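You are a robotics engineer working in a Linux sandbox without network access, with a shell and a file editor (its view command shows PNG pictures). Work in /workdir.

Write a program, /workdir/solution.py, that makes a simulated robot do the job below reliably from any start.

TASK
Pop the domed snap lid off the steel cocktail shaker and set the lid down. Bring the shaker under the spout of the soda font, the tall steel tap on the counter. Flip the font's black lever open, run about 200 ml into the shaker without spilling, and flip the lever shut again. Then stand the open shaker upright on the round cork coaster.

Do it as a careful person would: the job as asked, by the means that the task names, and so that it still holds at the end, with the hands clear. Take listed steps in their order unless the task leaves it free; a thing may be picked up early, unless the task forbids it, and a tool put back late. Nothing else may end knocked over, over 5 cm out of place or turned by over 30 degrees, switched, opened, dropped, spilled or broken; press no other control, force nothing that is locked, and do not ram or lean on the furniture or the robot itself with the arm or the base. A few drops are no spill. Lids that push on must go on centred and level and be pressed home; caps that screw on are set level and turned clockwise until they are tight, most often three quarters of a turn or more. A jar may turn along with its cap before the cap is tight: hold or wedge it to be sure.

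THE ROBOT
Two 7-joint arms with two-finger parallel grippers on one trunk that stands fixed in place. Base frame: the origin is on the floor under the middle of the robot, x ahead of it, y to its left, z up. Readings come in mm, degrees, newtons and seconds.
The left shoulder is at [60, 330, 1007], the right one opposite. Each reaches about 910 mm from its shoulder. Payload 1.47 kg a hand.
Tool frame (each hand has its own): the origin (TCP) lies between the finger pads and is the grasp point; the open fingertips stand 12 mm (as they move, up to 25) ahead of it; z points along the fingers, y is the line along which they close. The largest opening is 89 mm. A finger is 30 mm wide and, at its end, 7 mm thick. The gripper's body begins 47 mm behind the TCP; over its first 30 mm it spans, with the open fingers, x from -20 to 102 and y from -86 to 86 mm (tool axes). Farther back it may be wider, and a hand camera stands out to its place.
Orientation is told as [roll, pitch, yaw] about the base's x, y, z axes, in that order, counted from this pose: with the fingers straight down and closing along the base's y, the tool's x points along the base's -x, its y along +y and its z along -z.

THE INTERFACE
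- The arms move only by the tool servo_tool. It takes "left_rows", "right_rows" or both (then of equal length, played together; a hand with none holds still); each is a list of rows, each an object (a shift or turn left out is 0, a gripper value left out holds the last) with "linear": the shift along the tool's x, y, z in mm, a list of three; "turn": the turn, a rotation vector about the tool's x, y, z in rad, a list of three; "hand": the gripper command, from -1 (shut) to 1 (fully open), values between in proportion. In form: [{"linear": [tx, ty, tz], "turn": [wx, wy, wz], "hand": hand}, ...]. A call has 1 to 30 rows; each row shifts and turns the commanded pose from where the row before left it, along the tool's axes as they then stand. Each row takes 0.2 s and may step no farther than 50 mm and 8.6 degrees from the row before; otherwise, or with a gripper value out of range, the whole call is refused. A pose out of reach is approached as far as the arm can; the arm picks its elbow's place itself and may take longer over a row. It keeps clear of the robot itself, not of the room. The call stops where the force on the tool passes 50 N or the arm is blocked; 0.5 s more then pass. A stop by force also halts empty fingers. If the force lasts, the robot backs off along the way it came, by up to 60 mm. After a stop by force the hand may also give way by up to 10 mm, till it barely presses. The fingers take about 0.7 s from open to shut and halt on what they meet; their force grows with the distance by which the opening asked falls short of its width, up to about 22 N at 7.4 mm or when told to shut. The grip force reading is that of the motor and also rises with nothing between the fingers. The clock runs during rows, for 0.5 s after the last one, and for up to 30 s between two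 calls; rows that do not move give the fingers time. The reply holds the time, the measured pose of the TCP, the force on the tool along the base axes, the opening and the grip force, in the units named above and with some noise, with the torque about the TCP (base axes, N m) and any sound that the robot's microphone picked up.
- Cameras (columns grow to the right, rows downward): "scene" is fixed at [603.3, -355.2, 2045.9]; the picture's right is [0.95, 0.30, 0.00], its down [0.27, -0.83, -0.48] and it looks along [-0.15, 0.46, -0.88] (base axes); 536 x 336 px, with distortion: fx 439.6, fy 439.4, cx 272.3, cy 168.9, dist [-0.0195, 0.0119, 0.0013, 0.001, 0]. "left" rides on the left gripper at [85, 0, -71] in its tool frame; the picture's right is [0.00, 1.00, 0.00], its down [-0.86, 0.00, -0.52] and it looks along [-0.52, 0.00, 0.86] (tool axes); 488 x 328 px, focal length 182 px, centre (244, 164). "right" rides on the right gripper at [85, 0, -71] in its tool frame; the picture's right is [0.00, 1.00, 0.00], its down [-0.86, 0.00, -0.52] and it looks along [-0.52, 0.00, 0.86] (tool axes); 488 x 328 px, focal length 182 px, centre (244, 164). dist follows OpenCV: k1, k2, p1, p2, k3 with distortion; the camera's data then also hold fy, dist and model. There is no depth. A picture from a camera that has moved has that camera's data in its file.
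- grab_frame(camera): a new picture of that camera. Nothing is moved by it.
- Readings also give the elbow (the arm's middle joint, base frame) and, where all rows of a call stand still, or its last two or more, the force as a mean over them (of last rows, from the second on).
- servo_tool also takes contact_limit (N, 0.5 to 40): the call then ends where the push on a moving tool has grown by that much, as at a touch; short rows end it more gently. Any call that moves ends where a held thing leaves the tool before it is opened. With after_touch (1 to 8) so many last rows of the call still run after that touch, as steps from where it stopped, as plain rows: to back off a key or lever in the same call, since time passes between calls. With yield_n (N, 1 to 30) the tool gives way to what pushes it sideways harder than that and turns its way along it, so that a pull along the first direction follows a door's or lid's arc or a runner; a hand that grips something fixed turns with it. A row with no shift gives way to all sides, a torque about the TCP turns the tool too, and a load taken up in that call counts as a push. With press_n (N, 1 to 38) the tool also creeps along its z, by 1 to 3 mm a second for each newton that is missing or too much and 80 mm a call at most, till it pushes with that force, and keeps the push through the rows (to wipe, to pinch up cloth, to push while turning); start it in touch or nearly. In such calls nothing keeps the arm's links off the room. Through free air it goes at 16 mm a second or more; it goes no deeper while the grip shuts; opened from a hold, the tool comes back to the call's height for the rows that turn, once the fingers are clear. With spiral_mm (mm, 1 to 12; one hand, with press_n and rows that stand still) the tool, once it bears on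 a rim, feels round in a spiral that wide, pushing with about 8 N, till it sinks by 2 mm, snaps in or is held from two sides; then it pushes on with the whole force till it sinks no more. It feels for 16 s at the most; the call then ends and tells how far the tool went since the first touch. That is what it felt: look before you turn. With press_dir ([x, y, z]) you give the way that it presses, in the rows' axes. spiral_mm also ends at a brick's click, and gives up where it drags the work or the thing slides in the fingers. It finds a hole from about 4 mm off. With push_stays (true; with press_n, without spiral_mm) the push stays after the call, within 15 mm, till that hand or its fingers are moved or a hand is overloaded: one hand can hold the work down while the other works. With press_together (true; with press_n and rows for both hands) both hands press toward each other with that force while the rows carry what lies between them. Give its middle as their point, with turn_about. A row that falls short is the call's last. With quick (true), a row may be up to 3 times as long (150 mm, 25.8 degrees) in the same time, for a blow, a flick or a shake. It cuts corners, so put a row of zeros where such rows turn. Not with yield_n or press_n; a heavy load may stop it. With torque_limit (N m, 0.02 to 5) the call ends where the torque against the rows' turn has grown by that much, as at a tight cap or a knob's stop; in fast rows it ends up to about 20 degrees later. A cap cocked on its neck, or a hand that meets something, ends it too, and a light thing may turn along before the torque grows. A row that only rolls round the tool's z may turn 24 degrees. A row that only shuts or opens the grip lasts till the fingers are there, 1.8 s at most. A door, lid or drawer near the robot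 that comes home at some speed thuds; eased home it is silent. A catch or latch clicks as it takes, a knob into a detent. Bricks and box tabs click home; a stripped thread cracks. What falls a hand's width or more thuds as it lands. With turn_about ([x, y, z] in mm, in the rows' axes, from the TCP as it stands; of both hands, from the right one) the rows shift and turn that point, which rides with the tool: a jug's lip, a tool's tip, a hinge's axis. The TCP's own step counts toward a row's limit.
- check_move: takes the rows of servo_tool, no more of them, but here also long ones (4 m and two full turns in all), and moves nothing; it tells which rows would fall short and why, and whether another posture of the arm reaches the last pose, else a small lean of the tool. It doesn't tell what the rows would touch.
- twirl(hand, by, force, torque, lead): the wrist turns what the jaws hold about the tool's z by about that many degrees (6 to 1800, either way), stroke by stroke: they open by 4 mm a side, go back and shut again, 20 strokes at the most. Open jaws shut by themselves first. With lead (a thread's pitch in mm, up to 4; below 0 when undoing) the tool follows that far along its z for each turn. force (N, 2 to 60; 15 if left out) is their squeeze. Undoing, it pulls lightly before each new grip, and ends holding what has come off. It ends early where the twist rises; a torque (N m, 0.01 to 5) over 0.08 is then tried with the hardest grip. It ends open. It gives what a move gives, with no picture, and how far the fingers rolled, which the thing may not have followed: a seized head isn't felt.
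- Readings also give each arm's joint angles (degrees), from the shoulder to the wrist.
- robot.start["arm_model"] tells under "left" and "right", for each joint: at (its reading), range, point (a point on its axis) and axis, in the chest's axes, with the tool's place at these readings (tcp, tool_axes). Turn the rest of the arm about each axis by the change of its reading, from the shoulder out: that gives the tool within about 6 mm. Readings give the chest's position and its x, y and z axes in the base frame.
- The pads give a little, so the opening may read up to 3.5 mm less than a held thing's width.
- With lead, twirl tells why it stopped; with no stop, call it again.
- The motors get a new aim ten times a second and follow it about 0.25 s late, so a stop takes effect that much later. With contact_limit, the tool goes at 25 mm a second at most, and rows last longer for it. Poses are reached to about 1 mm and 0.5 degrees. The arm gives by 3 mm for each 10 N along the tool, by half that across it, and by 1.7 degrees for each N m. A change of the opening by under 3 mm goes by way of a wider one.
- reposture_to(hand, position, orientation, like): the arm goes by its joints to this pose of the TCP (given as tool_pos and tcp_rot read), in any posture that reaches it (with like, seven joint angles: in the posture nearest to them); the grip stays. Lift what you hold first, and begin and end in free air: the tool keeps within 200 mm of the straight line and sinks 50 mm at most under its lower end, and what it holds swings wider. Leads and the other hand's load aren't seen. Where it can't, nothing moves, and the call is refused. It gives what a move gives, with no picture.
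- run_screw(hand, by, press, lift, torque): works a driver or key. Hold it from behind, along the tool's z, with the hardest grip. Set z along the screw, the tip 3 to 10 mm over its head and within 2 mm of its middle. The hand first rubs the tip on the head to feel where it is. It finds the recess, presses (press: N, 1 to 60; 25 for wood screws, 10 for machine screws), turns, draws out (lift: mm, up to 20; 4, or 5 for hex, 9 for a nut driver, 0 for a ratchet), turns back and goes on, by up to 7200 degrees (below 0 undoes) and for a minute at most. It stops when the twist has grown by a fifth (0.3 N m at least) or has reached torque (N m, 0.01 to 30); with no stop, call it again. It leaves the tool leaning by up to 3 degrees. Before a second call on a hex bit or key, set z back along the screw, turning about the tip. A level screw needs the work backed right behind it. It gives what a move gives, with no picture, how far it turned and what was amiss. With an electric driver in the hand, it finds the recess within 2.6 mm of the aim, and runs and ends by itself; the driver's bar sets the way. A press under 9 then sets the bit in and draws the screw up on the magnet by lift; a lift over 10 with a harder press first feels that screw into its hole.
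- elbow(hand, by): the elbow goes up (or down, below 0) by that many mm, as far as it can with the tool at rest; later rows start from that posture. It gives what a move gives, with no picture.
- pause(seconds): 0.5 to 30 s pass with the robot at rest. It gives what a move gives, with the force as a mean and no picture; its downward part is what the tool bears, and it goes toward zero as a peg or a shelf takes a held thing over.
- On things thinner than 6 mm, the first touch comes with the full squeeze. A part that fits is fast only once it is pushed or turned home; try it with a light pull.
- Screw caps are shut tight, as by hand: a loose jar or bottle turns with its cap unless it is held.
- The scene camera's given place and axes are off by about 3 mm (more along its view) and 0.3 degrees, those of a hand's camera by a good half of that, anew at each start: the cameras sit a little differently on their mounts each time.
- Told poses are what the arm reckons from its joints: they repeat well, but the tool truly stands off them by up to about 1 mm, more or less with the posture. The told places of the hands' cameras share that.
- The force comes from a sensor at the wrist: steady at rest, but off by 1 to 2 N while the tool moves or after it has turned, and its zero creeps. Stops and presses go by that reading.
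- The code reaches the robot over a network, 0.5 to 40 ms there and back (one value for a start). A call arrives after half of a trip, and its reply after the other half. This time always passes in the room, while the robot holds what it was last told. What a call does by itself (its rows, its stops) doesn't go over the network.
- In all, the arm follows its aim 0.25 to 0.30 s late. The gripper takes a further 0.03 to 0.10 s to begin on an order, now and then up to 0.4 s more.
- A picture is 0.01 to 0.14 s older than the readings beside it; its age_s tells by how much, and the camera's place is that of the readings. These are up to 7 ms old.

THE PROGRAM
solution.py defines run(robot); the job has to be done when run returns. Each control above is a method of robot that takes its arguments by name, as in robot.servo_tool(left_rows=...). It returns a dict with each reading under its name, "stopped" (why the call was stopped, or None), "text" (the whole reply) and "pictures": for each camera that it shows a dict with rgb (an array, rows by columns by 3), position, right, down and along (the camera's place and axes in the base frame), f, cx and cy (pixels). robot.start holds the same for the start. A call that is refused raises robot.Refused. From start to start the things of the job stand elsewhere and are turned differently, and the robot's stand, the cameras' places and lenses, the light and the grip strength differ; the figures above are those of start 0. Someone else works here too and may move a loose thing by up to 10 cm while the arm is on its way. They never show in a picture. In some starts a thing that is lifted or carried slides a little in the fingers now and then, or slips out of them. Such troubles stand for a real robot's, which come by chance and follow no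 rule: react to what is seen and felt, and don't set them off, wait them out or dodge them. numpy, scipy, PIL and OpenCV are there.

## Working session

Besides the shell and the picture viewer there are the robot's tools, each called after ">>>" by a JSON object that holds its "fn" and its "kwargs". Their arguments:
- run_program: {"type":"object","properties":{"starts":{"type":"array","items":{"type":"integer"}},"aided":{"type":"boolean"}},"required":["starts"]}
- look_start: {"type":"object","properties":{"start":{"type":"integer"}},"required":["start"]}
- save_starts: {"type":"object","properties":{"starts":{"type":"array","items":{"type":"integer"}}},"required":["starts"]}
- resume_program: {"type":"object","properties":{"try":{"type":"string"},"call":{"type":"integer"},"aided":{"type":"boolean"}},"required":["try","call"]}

Start 0 reads:
time: 0.0
left_tool_pos: [273.6, 167.1, 1369.9]
left_tcp_rot: [0.0, 0.0, 0.0]
left_contact_force: [0.0, 0.0, 0.0]
left_torque: [0.0, 0.0, 0.0]
left_width: 88.8
left_gripper_force: 0.1
left_joint angles: [36.0, -3.3, 1.3, 42.6, 0.1, 140.7, -142.7]
left_elbow: [88.0, 308.0, 1303.2]
right_tool_pos: [327.1, -329.9, 1229.5]
right_tcp_rot: [0.0, 0.0, 0.0]
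right_contact_force: [0.0, 0.0, 0.0]
right_torque: [0.0, 0.0, 0.0]
right_width: 88.8
right_gripper_force: 0.1
right_joint angles: [80.2, -48.1, -32.4, 97.7, -28.1, 122.2, -138.6]
right_elbow: [56.1, -520.1, 1236.0]
chest position: [-0.2, -0.1, 1007.0]
chest axes: [[1.0, 0.0, 0.0], [0.0, 1.0, 0.0], [0.0, 0.0, 1.0]]
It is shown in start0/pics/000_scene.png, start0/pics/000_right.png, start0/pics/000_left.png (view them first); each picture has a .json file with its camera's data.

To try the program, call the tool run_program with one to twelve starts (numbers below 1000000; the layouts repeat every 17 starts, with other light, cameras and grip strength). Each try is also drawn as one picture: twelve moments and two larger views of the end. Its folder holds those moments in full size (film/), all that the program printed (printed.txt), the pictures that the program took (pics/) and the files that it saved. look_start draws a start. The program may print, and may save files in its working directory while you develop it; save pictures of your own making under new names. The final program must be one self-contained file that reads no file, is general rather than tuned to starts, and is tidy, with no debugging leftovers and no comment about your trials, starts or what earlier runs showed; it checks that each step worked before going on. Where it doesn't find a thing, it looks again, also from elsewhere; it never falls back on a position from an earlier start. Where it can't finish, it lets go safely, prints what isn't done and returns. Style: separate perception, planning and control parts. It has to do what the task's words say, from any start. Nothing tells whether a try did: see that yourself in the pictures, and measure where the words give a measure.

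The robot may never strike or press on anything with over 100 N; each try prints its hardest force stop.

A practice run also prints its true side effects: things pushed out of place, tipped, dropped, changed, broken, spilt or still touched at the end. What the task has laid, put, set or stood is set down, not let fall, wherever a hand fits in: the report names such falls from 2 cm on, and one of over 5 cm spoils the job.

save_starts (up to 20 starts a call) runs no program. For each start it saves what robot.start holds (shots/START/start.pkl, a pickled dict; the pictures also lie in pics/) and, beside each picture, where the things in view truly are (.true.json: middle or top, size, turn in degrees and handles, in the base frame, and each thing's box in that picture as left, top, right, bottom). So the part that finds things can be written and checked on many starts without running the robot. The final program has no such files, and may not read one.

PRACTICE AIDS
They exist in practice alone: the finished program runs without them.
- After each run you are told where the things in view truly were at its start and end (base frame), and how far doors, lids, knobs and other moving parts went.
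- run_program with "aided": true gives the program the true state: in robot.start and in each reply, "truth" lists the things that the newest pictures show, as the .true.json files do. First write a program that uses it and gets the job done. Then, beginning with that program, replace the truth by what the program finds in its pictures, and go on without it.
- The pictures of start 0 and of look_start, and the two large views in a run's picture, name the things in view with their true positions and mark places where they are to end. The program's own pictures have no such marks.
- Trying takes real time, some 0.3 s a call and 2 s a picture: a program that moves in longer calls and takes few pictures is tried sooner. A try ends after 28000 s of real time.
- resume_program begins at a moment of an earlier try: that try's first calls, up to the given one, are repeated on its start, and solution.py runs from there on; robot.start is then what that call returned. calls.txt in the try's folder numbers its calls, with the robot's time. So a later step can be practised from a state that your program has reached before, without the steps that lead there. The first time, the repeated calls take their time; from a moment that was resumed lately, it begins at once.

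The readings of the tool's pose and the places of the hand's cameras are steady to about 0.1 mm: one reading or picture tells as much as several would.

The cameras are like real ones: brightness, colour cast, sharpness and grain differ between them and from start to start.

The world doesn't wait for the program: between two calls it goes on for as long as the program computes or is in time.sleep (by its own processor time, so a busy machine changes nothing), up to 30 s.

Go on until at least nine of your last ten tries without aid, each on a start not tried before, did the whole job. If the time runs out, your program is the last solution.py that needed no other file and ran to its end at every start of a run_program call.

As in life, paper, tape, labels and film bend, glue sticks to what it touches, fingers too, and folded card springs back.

```bash
cd /workdir; ls -laR . | head -50; cat start0/pics/*.json; nproc; python3 -V; pip list 2>/dev/null | head -50
```

```text
.:
total 16
drwxr-xr-x  4 agent agent 4096 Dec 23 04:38 .
drwxr-xr-x 22 root  root  4096 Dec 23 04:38 ..
drwxr-xr-x  2 agent agent 4096 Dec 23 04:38 pics
drwxr-xr-x  3 agent agent 4096 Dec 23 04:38 start0

./pics:
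total 8
drwxr-xr-x 2 agent agent 4096 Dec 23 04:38 .
drwxr-xr-x 4 agent agent 4096 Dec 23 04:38 ..

./start0:
total 12
drwxr-xr-x 3 agent agent 4096 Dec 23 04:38 .
drwxr-xr-x 4 agent agent 4096 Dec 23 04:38 ..
drwxr-xr-x 2 agent agent 4096 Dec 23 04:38 pics

./start0/pics:
total 652
drwxr-xr-x 2 agent agent   4096 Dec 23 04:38 .
drwxr-xr-x 3 agent agent   4096 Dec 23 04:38 ..
-rw-r--r-- 1 agent agent    194 Jan  1  1970 000_left.json
-rw-r--r-- 1 agent agent 184824 Jan  1  1970 000_left.png
-rw-r--r-- 1 agent agent    193 Jan  1  1970 000_right.json
-rw-r--r-- 1 agent agent 203851 Jan  1  1970 000_right.png
-rw-r--r-- 1 agent agent    272 Jan  1  1970 000_scene.json
-rw-r--r-- 1 agent agent 253870 Jan  1  1970 000_scene.png
{"position": [187.2, 167.1, 1441.2], "right": [0.0003, 1.0, -0.0013], "down": [0.8556, 0.0004, 0.5176], "along": [0.5176, -0.0013, -0.8556], "f": 181.6, "cx": 244.0, "cy": 164.0, "age_s": 0.033}{"position": [242.3, -329.6, 1301.5], "right": [0.0003, 1.0, -0.0012], "down": [0.856, 0.0003, 0.5169], "along": [0.5169, -0.0011, -0.856], "f": 181.6, "cx": 244.0, "cy": 164.0, "age_s": 0.038}{"position": [603.3, -355.2, 2045.9], "right": [0.9527, 0.3039, 0.0], "down": [0.2662, -0.8346, -0.4823], "along": [-0.1466, 0.4595, -0.876], "f": 439.6, "cx": 272.3, "cy": 168.9, "fy": 439.4, "dist": [-0.0195, 0.0119, 0.0013, 0.001, 0], "model": "radial", "age_s": 0.042}2
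Python 3.13.15
```

View /workdir/start0/pics/000_scene.png

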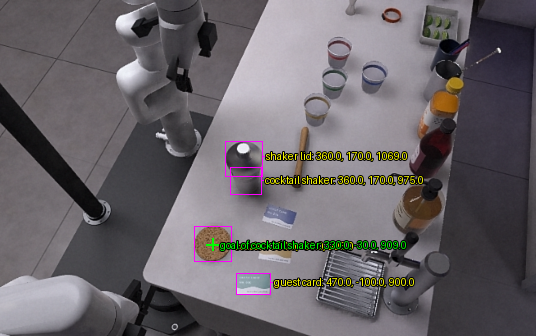

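View /workdir/start0/pics/000_right.png

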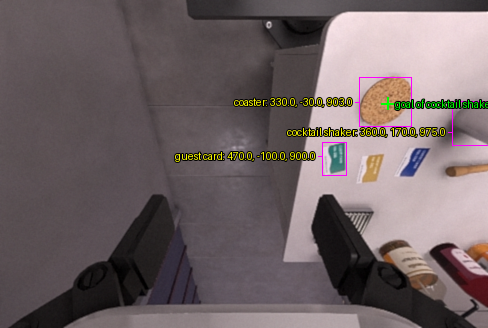

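View /workdir/start0/pics/000_left.png

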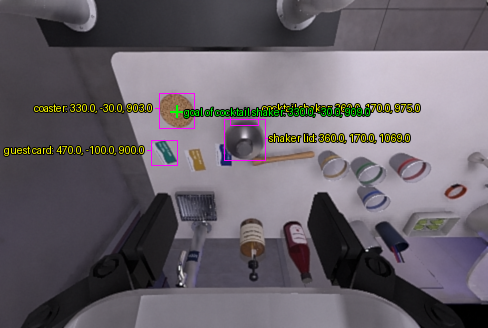

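>>> {"fn": "save_starts", "kwargs": {"starts": [0,1,2,3,4,5,6,7,8,9,10,11,12,13,14,15,16]}}

```text
shots/0: start.pkl, pics/000_scene.true.json, pics/000_right.true.json, pics/000_left.true.json
shots/1: start.pkl, pics/000_scene.true.json, pics/000_right.true.json, pics/000_left.true.json
shots/2: start.pkl, pics/000_scene.true.json, pics/000_right.true.json, pics/000_left.true.json
shots/3: start.pkl, pics/000_scene.true.json, pics/000_right.true.json, pics/000_left.true.json
shots/4: start.pkl, pics/000_scene.true.json, pics/000_right.true.json, pics/000_left.true.json
shots/5: start.pkl, pics/000_scene.true.json, pics/000_right.true.json, pics/000_left.true.json
shots/6: start.pkl, pics/000_scene.true.json, pics/000_right.true.json, pics/000_left.true.json
shots/7: start.pkl, pics/000_scene.true.json, pics/000_right.true.json, pics/000_left.true.json
shots/8: start.pkl, pics/000_scene.true.json, pics/000_right.true.json, pics/000_left.true.json
shots/9: start.pkl, pics/000_scene.true.json, pics/000_right.true.json, pics/000_left.true.json
shots/10: start.pkl, pics/000_scene.true.json, pics/000_right.true.json, pics/000_left.true.json
shots/11: start.pkl, pics/000_scene.true.json, pics/000_right.true.json, pics/000_left.true.json
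shots/12: start.pkl, pics/000_scene.true.json, pics/000_right.true.json, pics/000_left.true.json
shots/13: start.pkl, pics/000_scene.true.json, pics/000_right.true.json, pics/000_left.true.json
shots/14: start.pkl, pics/000_scene.true.json, pics/000_right.true.json, pics/000_left.true.json
shots/15: start.pkl, pics/000_scene.true.json, pics/000_right.true.json, pics/000_left.true.json
shots/16: start.pkl, pics/000_scene.true.json, pics/000_right.true.json, pics/000_left.true.json
```

>>> {"fn": "look_start", "kwargs": {"start": 1}}

```text
time: 0.0
left_tool_pos: [433.6, 330.4, 1229.8]
left_tcp_rot: [-0.1, 0.0, 0.1]
left_contact_force: [0.0, 0.0, 0.0]
left_torque: [0.0, 0.0, 0.0]
left_width: 88.8
left_gripper_force: 0.0
left_joint angles: [104.3, -44.6, -50.5, 81.3, -40.3, 123.3, -141.5]
left_elbow: [144.0, 495.9, 1239.1]
right_tool_pos: [327.2, -329.7, 1229.9]
right_tcp_rot: [0.0, -0.1, 0.1]
right_contact_force: [0.0, 0.0, 0.0]
right_torque: [0.0, 0.0, 0.0]
right_width: 88.8
right_gripper_force: 0.1
right_joint angles: [57.5, -39.2, -27.5, 99.2, -18.9, 115.4, -152.9]
right_elbow: [0.1, -469.1, 1263.0]
chest position: [-0.1, 0.2, 1007.1]
chest axes: [[1.0, 0.0, 0.0], [0.0, 1.0, 0.0], [0.0, 0.0, 1.0]]
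pictures: runs/002_start1/pics/000_scene.png, runs/002_start1/pics/000_right.png, runs/002_start1/pics/000_left.png
```

```bash
cd /workdir; ls shots/0 shots/0/pics; cat shots/0/pics/*.true.json; python3 -c "
import pickle,pprint
d=pickle.load(open('shots/0/start.pkl','rb'))
for k,v in d.items():
    if k=='pictures':
        for c,p in v.items(): print(c,{a:(b if a!='rgb' else b.shape) for a,b in p.items()})
    else: print(k); pprint.pprint(v,width=160)
"; python3 -c "
import numpy,scipy,cv2,PIL;print(numpy.__version__,scipy.__version__,cv2.__version__,PIL.__version__)"; python3 -c "import matplotlib"; python3 -c "import torch"; python3 -c "import sklearn"; which gcc g++; free -g
```

```text
shots/0:
pics
start.pkl

shots/0/pics:
000_left.json
000_left.png
000_left.true.json
000_right.json
000_right.png
000_right.true.json
000_scene.json
000_scene.png
000_scene.true.json
{"time_s": 0.0, "things": [{"name": "cocktail shaker", "centre": [360.0, 170.0, 975.0], "size": [88.0, 86.0, 150.0], "yaw": -90.0, "tilt": 0, "foot_top_z": [900.0, 1050.0], "box": [230, 110, 258, 125]}, {"name": "coaster", "centre": [330.0, -30.0, 903.0], "size": [100.0, 100.0, 6.0], "yaw": -90.0, "tilt": 0, "foot_top_z": [900.0, 906.0], "box": [159, 93, 194, 128]}, {"name": "shaker lid", "centre": [360.0, 170.0, 1069.0], "size": [98.0, 98.0, 59.0], "yaw": -90.0, "tilt": 0, "foot_top_z": [1040.0, 1099.0], "box": [224, 119, 265, 160]}, {"name": "guest card", "centre": [470.0, -100.0, 900.0], "size": [86.0, 54.0, 1.0], "yaw": 17.0, "tilt": 0, "foot_top_z": [900.0, 901.0], "box": [151, 140, 177, 165]}]}{"time_s": 0.0, "things": [{"name": "cocktail shaker", "centre": [360.0, 170.0, 975.0], "size": [88.0, 86.0, 150.0], "yaw": -90.0, "tilt": 0, "foot_top_z": [900.0, 1050.0], "box": [452, 101, 488, 145]}, {"name":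 "coaster", "centre": [330.0, -30.0, 903.0], "size": [100.0, 100.0, 6.0], "yaw": -90.0, "tilt": 0, "foot_top_z": [900.0, 906.0], "box": [359, 77, 411, 126]}, {"name": "shaker lid", "centre": [360.0, 170.0, 1069.0], "size": [98.0, 98.0, 59.0], "yaw": -90.0, "tilt": 0, "foot_top_z": [1040.0, 1099.0]}, {"name": "guest card", "centre": [470.0, -100.0, 900.0], "size": [86.0, 54.0, 1.0], "yaw": 17.0, "tilt": 0, "foot_top_z": [900.0, 901.0], "box": [322, 142, 346, 175]}]}{"time_s": 0.0, "things": [{"name": "cocktail shaker", "centre": [360.0, 170.0, 975.0], "size": [88.0, 86.0, 150.0], "yaw": -90.0, "tilt": 0, "foot_top_z": [900.0, 1050.0], "box": [230, 167, 261, 194]}, {"name": "coaster", "centre": [330.0, -30.0, 903.0], "size": [100.0, 100.0, 6.0], "yaw": -90.0, "tilt": 0, "foot_top_z": [900.0, 906.0], "box": [194, 226, 231, 261]}, {"name": "shaker lid", "centre": [360.0, 170.0, 1069.0], "size": [98.0, 98.0, 59.0], "yaw": -90.0, "tilt": 0, "foot_top_z": [1040.0, 1099.0], "box": [225, 141, 262, 176]}, {"name": "guest card", "centre": [470.0, -100.0, 900.0], "size": [86.0, 54.0, 1.0], "yaw": 17.0, "tilt": 0, "foot_top_z": [900.0, 901.0], "box": [236, 273, 270, 294]}]}stopped
None
text
('time: 0.0\n'
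 'left_tool_pos: [273.6, 167.1, 1369.9]\n'
 'left_tcp_rot: [0.0, 0.0, 0.0]\n'
 'left_contact_force: [0.0, 0.0, 0.0]\n'
 'left_torque: [0.0, 0.0, 0.0]\n'
 'left_width: 88.8\n'
 'left_gripper_force: 0.1\n'
 'left_joint angles: [36.0, -3.3, 1.3, 42.6, 0.1, 140.7, -142.7]\n'
 'left_elbow: [88.0, 308.0, 1303.2]\n'
 'right_tool_pos: [327.1, -329.9, 1229.5]\n'
 'right_tcp_rot: [0.0, 0.0, 0.0]\n'
 'right_contact_force: [0.0, 0.0, 0.0]\n'
 'right_torque: [0.0, 0.0, 0.0]\n'
 'right_width: 88.8\n'
 'right_gripper_force: 0.1\n'
 'right_joint angles: [80.2, -48.1, -32.4, 97.7, -28.1, 122.2, -138.6]\n'
 'right_elbow: [56.1, -520.1, 1236.0]\n'
 'chest position: [-0.2, -0.1, 1007.0]\n'
 'chest axes: [[1.0, 0.0, 0.0], [0.0, 1.0, 0.0], [0.0, 0.0, 1.0]]')
time
0.0
left_tool_pos
[273.6, 167.1, 1369.9]
left_tcp_rot
[0.0, 0.0, 0.0]
left_contact_force
[0.0, 0.0, 0.0]
left_torque
[0.0, 0.0, 0.0]
left_width
88.8
left_gripper_force
0.1
left_joint angles
[36.0, -3.3, 1.3, 42.6, 0.1, 140.7, -142.7]
left_elbow
[88.0, 308.0, 1303.2]
right_tool_pos
[327.1, -329.9, 1229.5]
right_tcp_rot
[0.0, 0.0, 0.0]
right_contact_force
[0.0, 0.0, 0.0]
right_torque
[0.0, 0.0, 0.0]
right_width
88.8
right_gripper_force
0.1
right_joint angles
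[80.2, -48.1, -32.4, 97.7, -28.1, 122.2, -138.6]
right_elbow
[56.1, -520.1, 1236.0]
chest position
[-0.2, -0.1, 1007.0]
chest axes
[[1.0, 0.0, 0.0], [0.0, 1.0, 0.0], [0.0, 0.0, 1.0]]
scene {'position': array([ 603.3, -355.2, 2045.9]), 'right': array([0.9527, 0.3039, 0.    ]), 'down': array([ 0.2662, -0.8346, -0.4823]), 'along': array([-0.1466,  0.4595, -0.876 ]), 'f': 439.6, 'cx': 272.3, 'cy': 168.9, 'fy': 439.4, 'dist': array([-0.0195,  0.0119,  0.0013,  0.001 ,  0.    ]), 'model': 'radial', 'age_s': 0.042, 'rgb': (336, 536, 3)}
right {'position': array([ 242.3, -329.6, 1301.5]), 'right': array([ 3.0e-04,  1.0e+00, -1.2e-03]), 'down': array([8.560e-01, 3.000e-04, 5.169e-01]), 'along': array([ 0.5169, -0.0011, -0.856 ]), 'f': 181.6, 'cx': 244.0, 'cy': 164.0, 'age_s': 0.038, 'rgb': (328, 488, 3)}
left {'position': array([ 187.2,  167.1, 1441.2]), 'right': array([ 3.0e-04,  1.0e+00, -1.3e-03]), 'down': array([8.556e-01, 4.000e-04, 5.176e-01]), 'along': array([ 0.5176, -0.0013, -0.8556]), 'f': 181.6, 'cx': 244.0, 'cy': 164.0, 'age_s': 0.033, 'rgb': (328, 488, 3)}
arm_model
{'left': {'at': [35.96, -3.31, 1.26, 42.62, 0.08, 140.69, -142.73],
          'axis': [[0.0, 0.0, -1.0],
                   [0.5872, 0.8095, 0.0],
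                   [0.0467, -0.0339, -0.9983],
                   [0.6048, 0.7964, 0.0013],
                   [-0.5039, 0.3839, -0.7737],
                   [0.6057, 0.7957, 0.0004],
                   [-0.0003, -0.0003, 1.0]],
          'point': [[60.0, 330.0, 0.0],
                    [60.0, 330.0, 0.0],
                    [46.3, 339.9, 292.5],
                    [88.1, 308.2, 295.5],
                    [212.9, 212.9, 609.6],
                    [212.9, 212.9, 609.6],
                    [273.4, 166.9, 512.6]],
          'range': [[-175.0, 175.0], [-116.0, 118.0], [-175.0, 175.0], [-3.0, 181.0], [-175.0, 175.0], [-95.0, 178.0], [-175.0, 175.0]],
          'slides': [False, False, False, False, False, False, False],
          'tcp': [273.4, 167.0, 362.8],
          'tool_axes': [[-1.0, 0.0002, -0.0002], [0.0002, 1.0, 0.0003], [0.0003, 0.0003, -1.0]]},
 'right': {'at': [80.25, -48.05, -32.39, 97.68, -28.08, 122.21, -138.6],
           'axis': [[0.0, 0.0, 1.0],
                    [-0.9856, 0.1694, 0.0],
                    [-0.126, -0.733, 0.6684],
                    [-0.7716, 0.4959, 0.3984],
                    [0.6347, 0.5594, 0.5331],
                    [-0.6612, 0.7502, 0.0001],
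                    [0.0, 0.0001, -1.0]],
           'point': [[60.0, -330.0, 0.0],
                     [60.0, -330.0, 0.0],
                     [23.1, -544.8, 195.8],
                     [55.8, -520.3, 228.8],
                     [270.0, -380.2, 469.2],
                     [270.0, -380.2, 469.2],
                     [327.0, -329.9, 372.3]],
           'range': [[-175.0, 175.0], [-116.0, 118.0], [-175.0, 175.0], [-3.0, 181.0], [-175.0, 175.0], [-95.0, 178.0], [-175.0, 175.0]],
           'slides': [False, False, False, False, False, False, False],
           'tcp': [327.0, -329.9, 222.5],
           'tool_axes': [[-1.0, 0.0001, 0.0], [0.0001, 1.0, 0.0001], [0.0, 0.0001, -1.0]]}}
2.3.5 1.16.1 4.12.0 12.3.0
               total        used        free      shared  buff/cache   available
Mem:               3           0           3           0           0           3
Swap:              0           0           0Traceback (most recent call last):
  File "<string>", line 1, in <module>
    import matplotlib
ModuleNotFoundError: No module named 'matplotlib'
Traceback (most recent call last):
  File "<string>", line 1, in <module>
    import torch
ModuleNotFoundError: No module named 'torch'
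Traceback (most recent call last):
  File "<string>", line 1, in <module>
    import sklearn
ModuleNotFoundError: No module named 'sklearn'
which: no gcc in (/usr/local/sbin:/usr/local/bin:/usr/sbin:/usr/bin:/sbin:/bin)
which: no g++ in (/usr/local/sbin:/usr/local/bin:/usr/sbin:/usr/bin:/sbin:/bin)
```

```bash
cd /workdir; mkdir -p dev view; cat > dev/mont.py <<'E'
import cv2,numpy as np,sys
def mont(files,out,cols=2,scale=1.0,labels=None):
    ims=[]
    for i,f in enumerate(files):
        im=cv2.imread(f) if isinstance(f,str) else f.copy()
        if scale!=1: im=cv2.resize(im,None,fx=scale,fy=scale,interpolation=cv2.INTER_CUBIC)
        t=labels[i] if labels else (f[-28:] if isinstance(f,str) else str(i))
        cv2.putText(im,t,(4,14),0,0.45,(0,255,255),1)
        ims.append(im)
    h=max(i.shape[0] for i in ims);w=max(i.shape[1] for i in ims)
    rows=(len(ims)+cols-1)//cols
    M=np.zeros((rows*h,cols*w,3),np.uint8)
    for i,im in enumerate(ims):
        r,c=divmod(i,cols);M[r*h:r*h+im.shape[0],c*w:c*w+im.shape[1]]=im
    cv2.imwrite(out,M)
if __name__=='__main__':
    mont(sys.argv[4:],sys.argv[1],int(sys.argv[2]),float(sys.argv[3]))
E
python3 dev/mont.py view/a.png 3 1 shots/{0,1,2,3,4,5,6,7,8}/pics/000_scene.png; python3 dev/mont.py view/b.png 3 1 shots/{9,10,11,12,13,14,15,16}/pics/000_scene.png
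python3 -c "
import json,pickle
for s in range(17):
    T={}
    for c in ['scene','left','right']:
        for t in json.load(open(f'shots/{s}/pics/000_{c}.true.json'))['things']: T[t['name']]=t
    d=pickle.load(open(f'shots/{s}/start.pkl','rb'))
    print(s,d['left_tool_pos'],d['right_tool_pos'],d['pictures']['scene']['position'],d['pictures']['scene']['f'],d['chest position'])
    for n,t in T.items(): print('    ',n,t['centre'],t['size'],t['yaw'],{k:v for k,v in t.items() if k not in ('name','centre','size','yaw','box','tilt')})
"
```

```text
0 [273.6, 167.1, 1369.9] [327.1, -329.9, 1229.5] [ 603.3 -355.2 2045.9] 439.6 [-0.2, -0.1, 1007.0]
     cocktail shaker [360.0, 170.0, 975.0] [88.0, 86.0, 150.0] -90.0 {'foot_top_z': [900.0, 1050.0]}
     coaster [330.0, -30.0, 903.0] [100.0, 100.0, 6.0] -90.0 {'foot_top_z': [900.0, 906.0]}
     shaker lid [360.0, 170.0, 1069.0] [98.0, 98.0, 59.0] -90.0 {'foot_top_z': [1040.0, 1099.0]}
     guest card [470.0, -100.0, 900.0] [86.0, 54.0, 1.0] 17.0 {'foot_top_z': [900.0, 901.0]}
1 [433.6, 330.4, 1229.8] [327.2, -329.7, 1229.9] [ 310.4   85.6 2108.5] 298.9 [-0.1, 0.2, 1007.1]
     cocktail shaker [360.0, 120.0, 975.0] [88.0, 86.0, 150.0] -90.0 {'foot_top_z': [900.0, 1050.0]}
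     coaster [330.0, -80.0, 903.0] [100.0, 100.0, 6.0] -90.0 {'foot_top_z': [900.0, 906.0]}
     shaker lid [360.0, 120.0, 1069.0] [98.0, 98.0, 59.0] -90.0 {'foot_top_z': [1040.0, 1099.0]}
     yellow-banded cup [490.0, 400.0, 941.0] [82.0, 80.0, 82.0] -90.0 {'foot_top_z': [900.0, 982.0]}
     muddler [485.0, 250.0, 914.0] [205.0, 28.0, 28.0] -82.0 {'foot_top_z': [900.0, 928.0], 'handles': [[479.0, 291.0, 912.0]]}
     green-banded cup [515.0, 520.0, 941.0] [82.0, 80.0, 82.0] -90.0 {'foot_top_z': [900.0, 982.0]}
     guest card [480.0, 50.0, 900.0] [86.0, 54.0, 1.0] -1.0 {'foot_top_z': [900.0, 901.0]}
     lid [840.0, 460.0, 1129.0] [41.0, 41.0, 15.0] -85.0 {'foot_top_z': [1121.0, 1136.0]}
     blue-banded cup [630.0, 580.0, 941.0] [82.0, 80.0, 82.0] -90.0 {'foot_top_z': [900.0, 982.0]}Traceback (most recent call last):
  File "<string>", line 9, in <module>
    for n,t in T.items(): print('    ',n,t['centre'],t['size'],t['yaw'],{k:v for k,v in t.items() if k not in ('name','centre','size','yaw','box','tilt')})
                                                     ~^^^^^^^^
KeyError: 'size'
```

View /workdir/view/a.png

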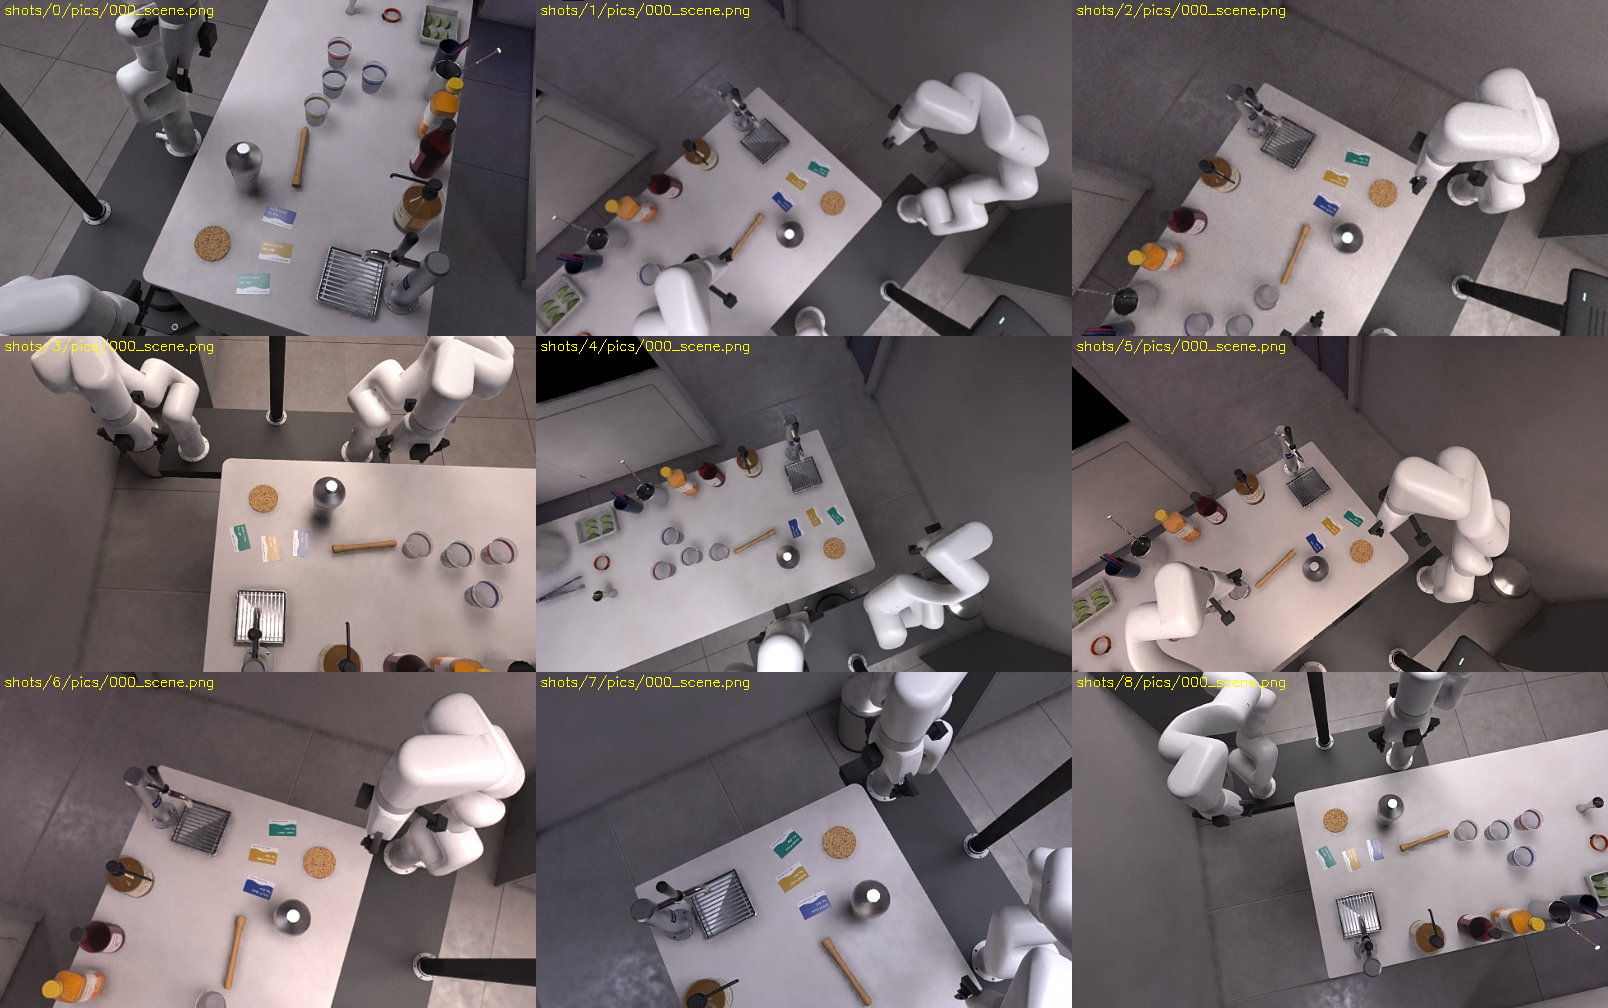

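View /workdir/view/b.png

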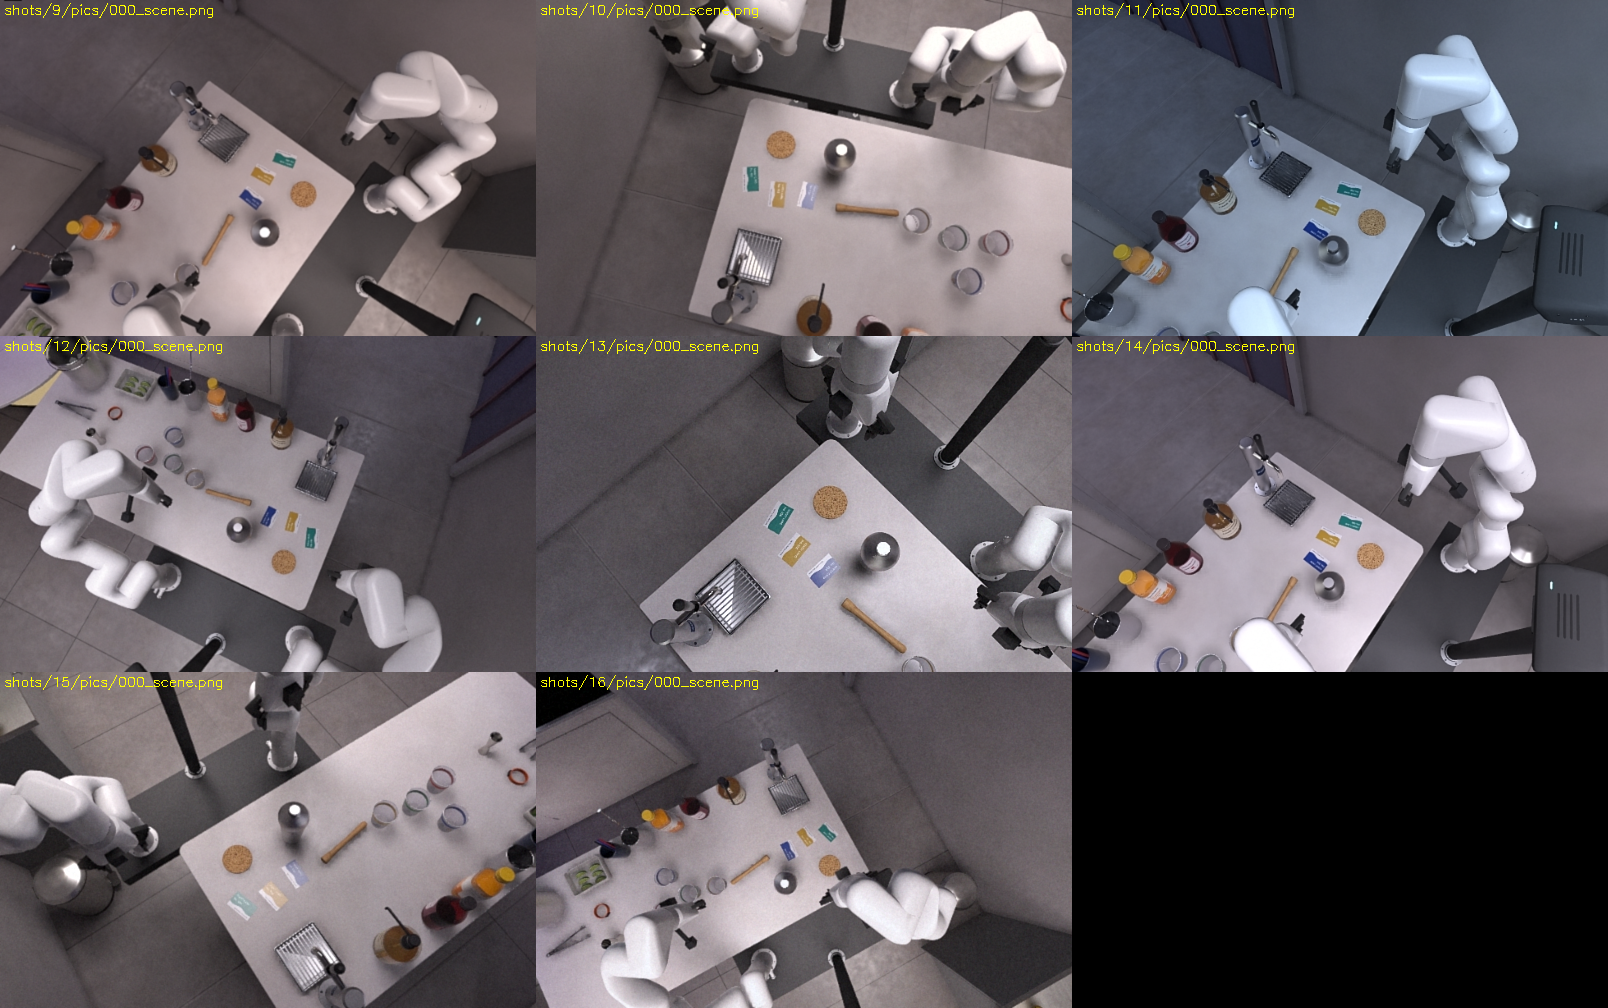

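```bash
cd /workdir; python3 -c "
import json,pickle
seen=set()
for s in range(17):
    T={}
    for c in ['scene','left','right']:
        for t in json.load(open(f'shots/{s}/pics/000_{c}.true.json'))['things']: T[t['name']]=t
    d=pickle.load(open(f'shots/{s}/start.pkl','rb'))
    print(s,d['left_tool_pos'],d['right_tool_pos'],d['pictures']['scene']['position'],d['pictures']['scene']['f'],d['chest position'])
    for n,t in T.items(): 
        if n not in seen: print('   NEW',t); seen.add(n)
        elif n in('cocktail shaker','coaster') or 'font' in n or 'lever' in n: print('    ',n,t.get('centre'),t.get('yaw'), t.get('top'))
"
```

```text
0 [273.6, 167.1, 1369.9] [327.1, -329.9, 1229.5] [ 603.3 -355.2 2045.9] 439.6 [-0.2, -0.1, 1007.0]
   NEW {'name': 'cocktail shaker', 'centre': [360.0, 170.0, 975.0], 'size': [88.0, 86.0, 150.0], 'yaw': -90.0, 'tilt': 0, 'foot_top_z': [900.0, 1050.0], 'box': [452, 101, 488, 145]}
   NEW {'name': 'coaster', 'centre': [330.0, -30.0, 903.0], 'size': [100.0, 100.0, 6.0], 'yaw': -90.0, 'tilt': 0, 'foot_top_z': [900.0, 906.0], 'box': [359, 77, 411, 126]}
   NEW {'name': 'shaker lid', 'centre': [360.0, 170.0, 1069.0], 'size': [98.0, 98.0, 59.0], 'yaw': -90.0, 'tilt': 0, 'foot_top_z': [1040.0, 1099.0]}
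   NEW {'name': 'guest card', 'centre': [470.0, -100.0, 900.0], 'size': [86.0, 54.0, 1.0], 'yaw': 17.0, 'tilt': 0, 'foot_top_z': [900.0, 901.0], 'box': [322, 142, 346, 175]}
1 [433.6, 330.4, 1229.8] [327.2, -329.7, 1229.9] [ 310.4   85.6 2108.5] 298.9 [-0.1, 0.2, 1007.1]
     cocktail shaker [360.0, 120.0, 975.0] -90.0 None
     coaster [330.0, -80.0, 903.0] -90.0 None
   NEW {'name': 'yellow-banded cup', 'centre': [490.0, 400.0, 941.0], 'size': [82.0, 80.0, 82.0], 'yaw': -90.0, 'tilt': 0, 'foot_top_z': [900.0, 982.0]}
   NEW {'name': 'muddler', 'centre': [485.0, 250.0, 914.0], 'size': [205.0, 28.0, 28.0], 'yaw': -82.0, 'tilt': 0, 'foot_top_z': [900.0, 928.0], 'handles': [[479.0, 291.0, 912.0]], 'box': [426, 162, 488, 178]}
   NEW {'name': 'green-banded cup', 'centre': [515.0, 520.0, 941.0], 'size': [82.0, 80.0, 82.0], 'yaw': -90.0, 'tilt': 0, 'foot_top_z': [900.0, 982.0]}
   NEW {'name': 'lid', 'centre': [840.0, 460.0, 1129.0], 'size': [41.0, 41.0, 15.0], 'yaw': -85.0, 'tilt': 0, 'foot_top_z': [1121.0, 1136.0]}
   NEW {'name': 'blue-banded cup', 'centre': [630.0, 580.0, 941.0], 'size': [82.0, 80.0, 82.0], 'yaw': -90.0, 'tilt': 0, 'foot_top_z': [900.0, 982.0]}
   NEW {'name': 'syrup pump', 'centre': [811.0, 150.0, 1115.0], 'handles': [[830.0, 150.0, 1126.0]], 'moves': 'slides', 'axis': [0.0, 0.0, -1.0], 'now': -0.0, 'shut_open': [0.0, 20.0], 'box': [447, 299, 456, 312]}
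   NEW {'name': 'red-banded cup', 'centre': [500.0, 650.0, 941.0], 'size': [82.0, 80.0, 82.0], 'yaw': -90.0, 'tilt': 0, 'foot_top_z': [900.0, 982.0]}
2 [327.0, 329.8, 1229.5] [285.5, -146.4, 1370.3] [ 352.9  105.  2150.5] 360.1 [-0.0, 0.2, 1007.1]
     cocktail shaker [360.0, 70.0, 975.0] -90.0 None
     coaster [330.0, -130.0, 903.0] -90.0 None
3 [326.9, 330.1, 1229.5] [327.2, -330.2, 1229.9] [ 770.7   17.9 2044.5] 361.2 [0.2, 0.1, 1007.1]
     cocktail shaker [360.0, 170.0, 975.0] -90.0 None
     coaster [330.0, -30.0, 903.0] -90.0 None
4 [283.9, 148.9, 1369.8] [327.5, -329.5, 1229.9] [ 398.6   51.8 2095.6] 257.8 [-0.0, -0.3, 1006.9]
     cocktail shaker [460.0, 120.0, 975.0] -90.0 None
     coaster [430.0, -80.0, 903.0] -90.0 None
5 [433.8, 329.6, 1229.6] [277.6, -159.9, 1369.6] [ 153.2   96.8 2114. ] 288.3 [0.0, -0.1, 1006.9]
     cocktail shaker [360.0, 70.0, 975.0] -90.0 None
     coaster [330.0, -130.0, 903.0] -90.0 None
6 [327.0, 330.0, 1229.7] [267.2, -177.2, 1369.4] [ 374.7  133.3 2157.6] 419.4 [0.1, 0.1, 1007.1]
     cocktail shaker [360.0, 20.0, 975.0] -90.0 None
     coaster [330.0, -180.0, 903.0] -90.0 None
7 [326.3, 329.1, 1229.5] [279.7, -156.5, 1369.8] [ 586.2  109.6 2147. ] 439.6 [0.1, 0.1, 1006.9]
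     cocktail shaker [360.0, 20.0, 975.0] -90.0 None
     coaster [330.0, -180.0, 903.0] -90.0 None
8 [274.5, 166.1, 1370.4] [327.1, -330.3, 1229.0] [ 618.9  -49.9 2093.6] 301.6 [0.1, 0.0, 1006.9]
     cocktail shaker [360.0, 170.0, 975.0] -90.0 None
     coaster [330.0, -30.0, 903.0] -90.0 None
9 [434.2, 330.6, 1229.0] [327.0, -330.2, 1229.5] [ 349.2   50.7 2124.8] 318.6 [0.0, 0.2, 1006.9]
     cocktail shaker [360.0, 70.0, 975.0] -90.0 None
     coaster [330.0, -130.0, 903.0] -90.0 None
10 [326.9, 329.6, 1229.6] [326.9, -329.7, 1229.3] [ 765.7   90.6 2081.9] 356.3 [-0.0, 0.0, 1007.0]
     cocktail shaker [460.0, 120.0, 975.0] -90.0 None
     coaster [430.0, -80.0, 903.0] -90.0 None
11 [326.9, 329.9, 1229.3] [287.6, -141.5, 1369.4] [ 157.5  324.9 2080.5] 348.5 [0.0, 0.1, 1007.0]
     cocktail shaker [360.0, 70.0, 975.0] -90.0 None
     coaster [330.0, -130.0, 903.0] -90.0 None
12 [327.2, 329.8, 1229.3] [327.2, -330.6, 1229.3] [ 244.1 -121.2 2103.6] 286.8 [0.2, -0.1, 1007.0]
     cocktail shaker [360.0, 70.0, 975.0] -90.0 None
     coaster [330.0, -130.0, 903.0] -90.0 None
13 [326.9, 329.7, 1229.8] [283.4, -148.5, 1370.1] [ 605.4   69.3 2135.8] 439.6 [-0.1, -0.2, 1007.1]
     cocktail shaker [360.0, 70.0, 975.0] -90.0 None
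     coaster [330.0, -130.0, 903.0] -90.0 None
14 [327.7, 329.6, 1230.0] [283.6, -149.2, 1369.8] [ 183.5  276.8 2090.9] 335.4 [0.2, 0.0, 1007.2]
     cocktail shaker [360.0, 120.0, 975.0] -90.0 None
     coaster [330.0, -80.0, 903.0] -90.0 None
15 [284.6, 147.7, 1369.2] [327.2, -330.5, 1230.0] [ 758.2 -193.7 2061. ] 365.1 [-0.2, 0.2, 1007.1]
     cocktail shaker [410.0, 120.0, 975.0] -90.0 None
     coaster [380.0, -80.0, 903.0] -90.0 None
16 [433.9, 330.3, 1229.4] [278.7, -158.2, 1369.7] [ 379.   -90.9 2151. ] 268.6 [0.1, 0.1, 1007.0]
     cocktail shaker [360.0, 20.0, 975.0] -90.0 None
     coaster [330.0, -180.0, 903.0] -90.0 None
```

```bash
cd /workdir; cat > dev/lib.py <<'E'
import numpy as np, cv2, pickle
from scipy.spatial.transform import Rotation as Rot
R0=np.diag([-1.,1,-1])
def rpy2R(rpy): return Rot.from_euler('xyz',rpy,degrees=True).as_matrix()@R0
def R2rpy(R): return Rot.from_matrix(R@R0.T).as_euler('xyz',degrees=True)
def unit(v): v=np.asarray(v,float); return v/np.linalg.norm(v)
def frame(z,xhint):
    z=unit(z); x=np.asarray(xhint,float); x=unit(x-z*(x@z)); return np.column_stack([x,np.cross(z,x),z])
class Bot:
    def __init__(s,robot): s.r=robot; s.last=robot.start; s.n=0
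    def pose(s,h): return np.array(s.last[h+'_tool_pos']),rpy2R(s.last[h+'_tcp_rot'])
    def upd(s,o):
        if 'left_tool_pos' in o or 'right_tool_pos' in o: s.last={**s.last,**o}
        return o
    def rows(s,h,p,R=None,step=45,ang=8,hand=None,frm=None):
        p0,Ra=frm or s.pose(h); R=Ra if R is None else R; p=np.asarray(p,float)
        rv=Rot.from_matrix(Ra.T@R).as_rotvec()
        n=int(max(1,np.ceil(np.linalg.norm(p-p0)/step),np.ceil(np.degrees(np.linalg.norm(rv))/ang)))
        out=[];Rc=Ra
        for i in range(n):
            r={'linear':(Rc.T@(p-p0)/n).tolist(),'turn':(rv/n).tolist()}
            if hand is not None: r['hand']=hand
            out.append(r); Rc=Rc@Rot.from_rotvec(rv/n).as_matrix()
        return out
    def move(s,h,p,R=None,step=45,ang=8,hand=None,**kw):
        rows=s.rows(h,p,R,step,ang,hand)
        for i in range(0,len(rows),30):
            o=s.upd(s.r.servo_tool(**{h+'_rows':rows[i:i+30]},**kw))
            if o['stopped']: print('STOPPED',o['stopped']); break
        s.show(h,p); return o
    def repost(s,h,p,R,like=None):
        kw={} if like is None else {'like':list(map(float,like))}
        o=s.upd(s.r.reposture_to(hand=h,position=list(map(float,p)),orientation=R2rpy(R).tolist(),**kw)); s.show(h,p); return o
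    def grip(s,h,v,n=1):
        o=s.upd(s.r.servo_tool(**{h+'_rows':[{'hand':v}]*n})); s.show(h); return o
    def show(s,h,p=None):
        L=s.last; print('t',L['time'],h,'pos',L[h+'_tool_pos'],'rot',L[h+'_tcp_rot'],'F',L[h+'_contact_force'],'T',L[h+'_torque'],'w',L[h+'_width'],L[h+'_gripper_force'],'q',L[h+'_joint angles'],'' if p is None else 'err %.1f'%np.linalg.norm(np.array(L[h+'_tool_pos'])-p))
    def snap(s,c):
        o=s.r.grab_frame(camera=c); s.o=o; return o['pictures'][c]
E
cat > dev/mk.sh <<'E'
#!/bin/bash
cat /workdir/dev/lib.py "$1" > /workdir/solution.py
E
chmod +x dev/mk.sh
cat > dev/e1.py <<'E'
def run(robot):
    b=Bot(robot)
    print(robot.start.keys())
    o=b.move('right',[500,-200,1350]); print(o['text']); print(o.keys(), list(o['pictures']))
    b.move('right',[550,-50,1400]); b.snap('right'); print(b.o['text']); print(b.o.get('truth'))
    b.move('right',[620,-50,1400],rpy2R([0,-20,0])); b.snap('right'); print(b.o.get('truth'))
    b.move('right',[620,-50,1200],rpy2R([0,-40,0])); b.snap('right'); print(b.o.get('truth'))
    b.move('right',[620,-250,1200],rpy2R([0,-40,30])); b.snap('right'); print(b.o.get('truth'))
    b.move('right',[760,-260,1200],rpy2R([0,-40,80])); b.snap('right'); print(b.o.get('truth'))
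    b.move('left',[300,170,1200]); b.snap('left')
    b.move('left',[340,170,1150]); b.snap('left')
    b.snap('scene')
E
dev/mk.sh dev/e1.py
```

```text
(no output)
```

>>> {"fn": "run_program", "kwargs": {"starts": [0], "aided": true}}

```text
start 0: the program ran to its end; ended at 13 s after 16 calls; force stops 0; side effects: none; picture: runs/003_start0/film.png
truly, at the start (base frame, mm): cocktail shaker middle [360.0, 170.0, 975.0], turned -90.0 degrees; coaster middle [330.0, -30.0, 903.0], turned -90.0 degrees; shaker lid middle [360.0, 170.0, 1069.0], turned -90.0 degrees; guest card middle [470.0, -100.0, 900.0], turned 17.0 degrees
truly, at the end (base frame, mm): cocktail shaker middle [360.0, 170.0, 975.0], turned -90.0 degrees; coaster middle [330.0, -30.0, 903.0], turned -90.0 degrees; shaker lid middle [360.0, 170.0, 1069.0], turned -90.0 degrees; soda font lever middle [765.0, -20.0, 1246.0], turned to 0.0 degrees (shut 0.0, open 40.0); guest card middle [480.0, 100.0, 900.0], turned -1.0 degrees; muddler middle [485.0, 300.0, 914.0], turned -82.0 degrees; guest card middle [500.0, 0.0, 900.0], turned 8.0 degrees; drip tray grate middle [710.0, -20.0, 911.0], turned -90.0 degrees; soda font drip tray middle [710.0, -20.0, 909.0], turned -90.0 degrees; yellow-banded cup middle [490.0, 450.0, 941.0], turned -90.0 degrees; guest card middle [470.0, -100.0, 900.0], turned 17.0 degrees
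truly, parts that move: soda font lever turns from 0 (shut) to 40 (open) degrees: 0 at the start, 0 to 0 on the way, 0 at the end; syrup pump slides from 0 (shut) to 20 (open) mm: -0 at the start, -0 to -0 on the way, -0 at the end
.0, 1168.0], 'now': 0.0, 'shut_open': [0.0, 40.0]}, {'name': 'shaker lid', 'centre': [360.0, 170.0, 1069.0], 'size': [98.0, 98.0, 59.0], 'yaw': -90.0, 'tilt': 0, 'foot_top_z': [1040.0, 1099.0]}, {'name': 'guest card', 'centre': [470.0, -100.0, 900.0], 'size': [86.0, 54.0, 1.0], 'yaw': 17.0, 'tilt': 0, 'foot_top_z': [900.0, 901.0]}, {'name': 'drip tray grate', 'centre': [710.0, -20.0, 911.0], 'size': [136.0, 136.0, 14.0], 'yaw': -90.0, 'tilt': 0, 'foot_top_z': [904.0, 918.0]}, {'name': 'soda font drip tray', 'centre': [710.0, -20.0, 909.0], 'size': [150.0, 150.0, 18.0], 'yaw': -90.0, 'tilt': 0, 'foot_top_z': [900.0, 918.0]}, {'name': 'guest card', 'centre': [500.0, 0.0, 900.0], 'size': [86.0, 54.0, 1.0], 'yaw': 8.0, 'tilt': 0, 'foot_top_z': [900.0, 901.0]}]
t 11.0 right pos [650.4, -252.6, 1199.0] rot [0.2, -39.9, 40.4] F [-0.5, 0.1, -0.4] T [0.08, -0.05, -0.04] w 88.8 0.2 q [131.1, -80.7, -45.5, 87.8, -83.3, 94.5, -175.2] err 109.9
[{'name': 'cocktail shaker', 'centre': [360.0, 170.0, 975.0], 'size': [88.0, 86.0, 150.0], 'yaw': -90.0, 'tilt': 0, 'foot_top_z': [900.0, 1050.0]}, {'name': 'coaster', 'centre': [330.0, -30.0, 903.0], 'size': [100.0, 100.0, 6.0], 'yaw': -90.0, 'tilt': 0, 'foot_top_z': [900.0, 906.0]}, {'name': 'soda font lever', 'centre': [765.0, -20.0, 1246.0], 'handles': [[765.0, -20.0, 1260.0]], 'moves': 'turns', 'axis': [0.0, -1.0, 0.0], 'pivot': [765.0, -20.0, 1168.0], 'now': 0.0, 'shut_open': [0.0, 40.0]}, {'name': 'shaker lid', 'centre': [360.0, 170.0, 1069.0], 'size': [98.0, 98.0, 59.0], 'yaw': -90.0, 'tilt': 0, 'foot_top_z':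 [1040.0, 1099.0]}, {'name': 'drip tray grate', 'centre': [710.0, -20.0, 911.0], 'size': [136.0, 136.0, 14.0], 'yaw': -90.0, 'tilt': 0, 'foot_top_z': [904.0, 918.0]}, {'name': 'soda font drip tray', 'centre': [710.0, -20.0, 909.0], 'size': [150.0, 150.0, 18.0], 'yaw': -90.0, 'tilt': 0, 'foot_top_z': [900.0, 918.0]}, {'name': 'guest card', 'centre': [470.0, -100.0, 900.0], 'size': [86.0, 54.0, 1.0], 'yaw': 17.0, 'tilt': 0, 'foot_top_z': [900.0, 901.0]}, {'name': 'guest card', 'centre': [500.0, 0.0, 900.0], 'size': [86.0, 54.0, 1.0], 'yaw': 8.0, 'tilt': 0, 'foot_top_z': [900.0, 901.0]}]
t 12.4 left pos [299.3, 169.6, 1199.7] rot [0.0, 0.1, 0.0] F [-0.5, 0.3, -0.4] T [-0.05, -0.07, 0.0] w 88.8 0.1 q [35.3, -29.8, -0.9, 105.6, -0.5, 104.4, -145.6] err 0.9
t 13.4 left pos [340.3, 170.9, 1151.4] rot [0.0, 0.0, 0.0] F [-0.5, -0.1, 0.3] T [0.02, -0.06, 0.0] w 88.8 0.1 q [34.8, -27.4, -3.6, 112.4, -1.7, 95.0, -148.5] err 1.7
```

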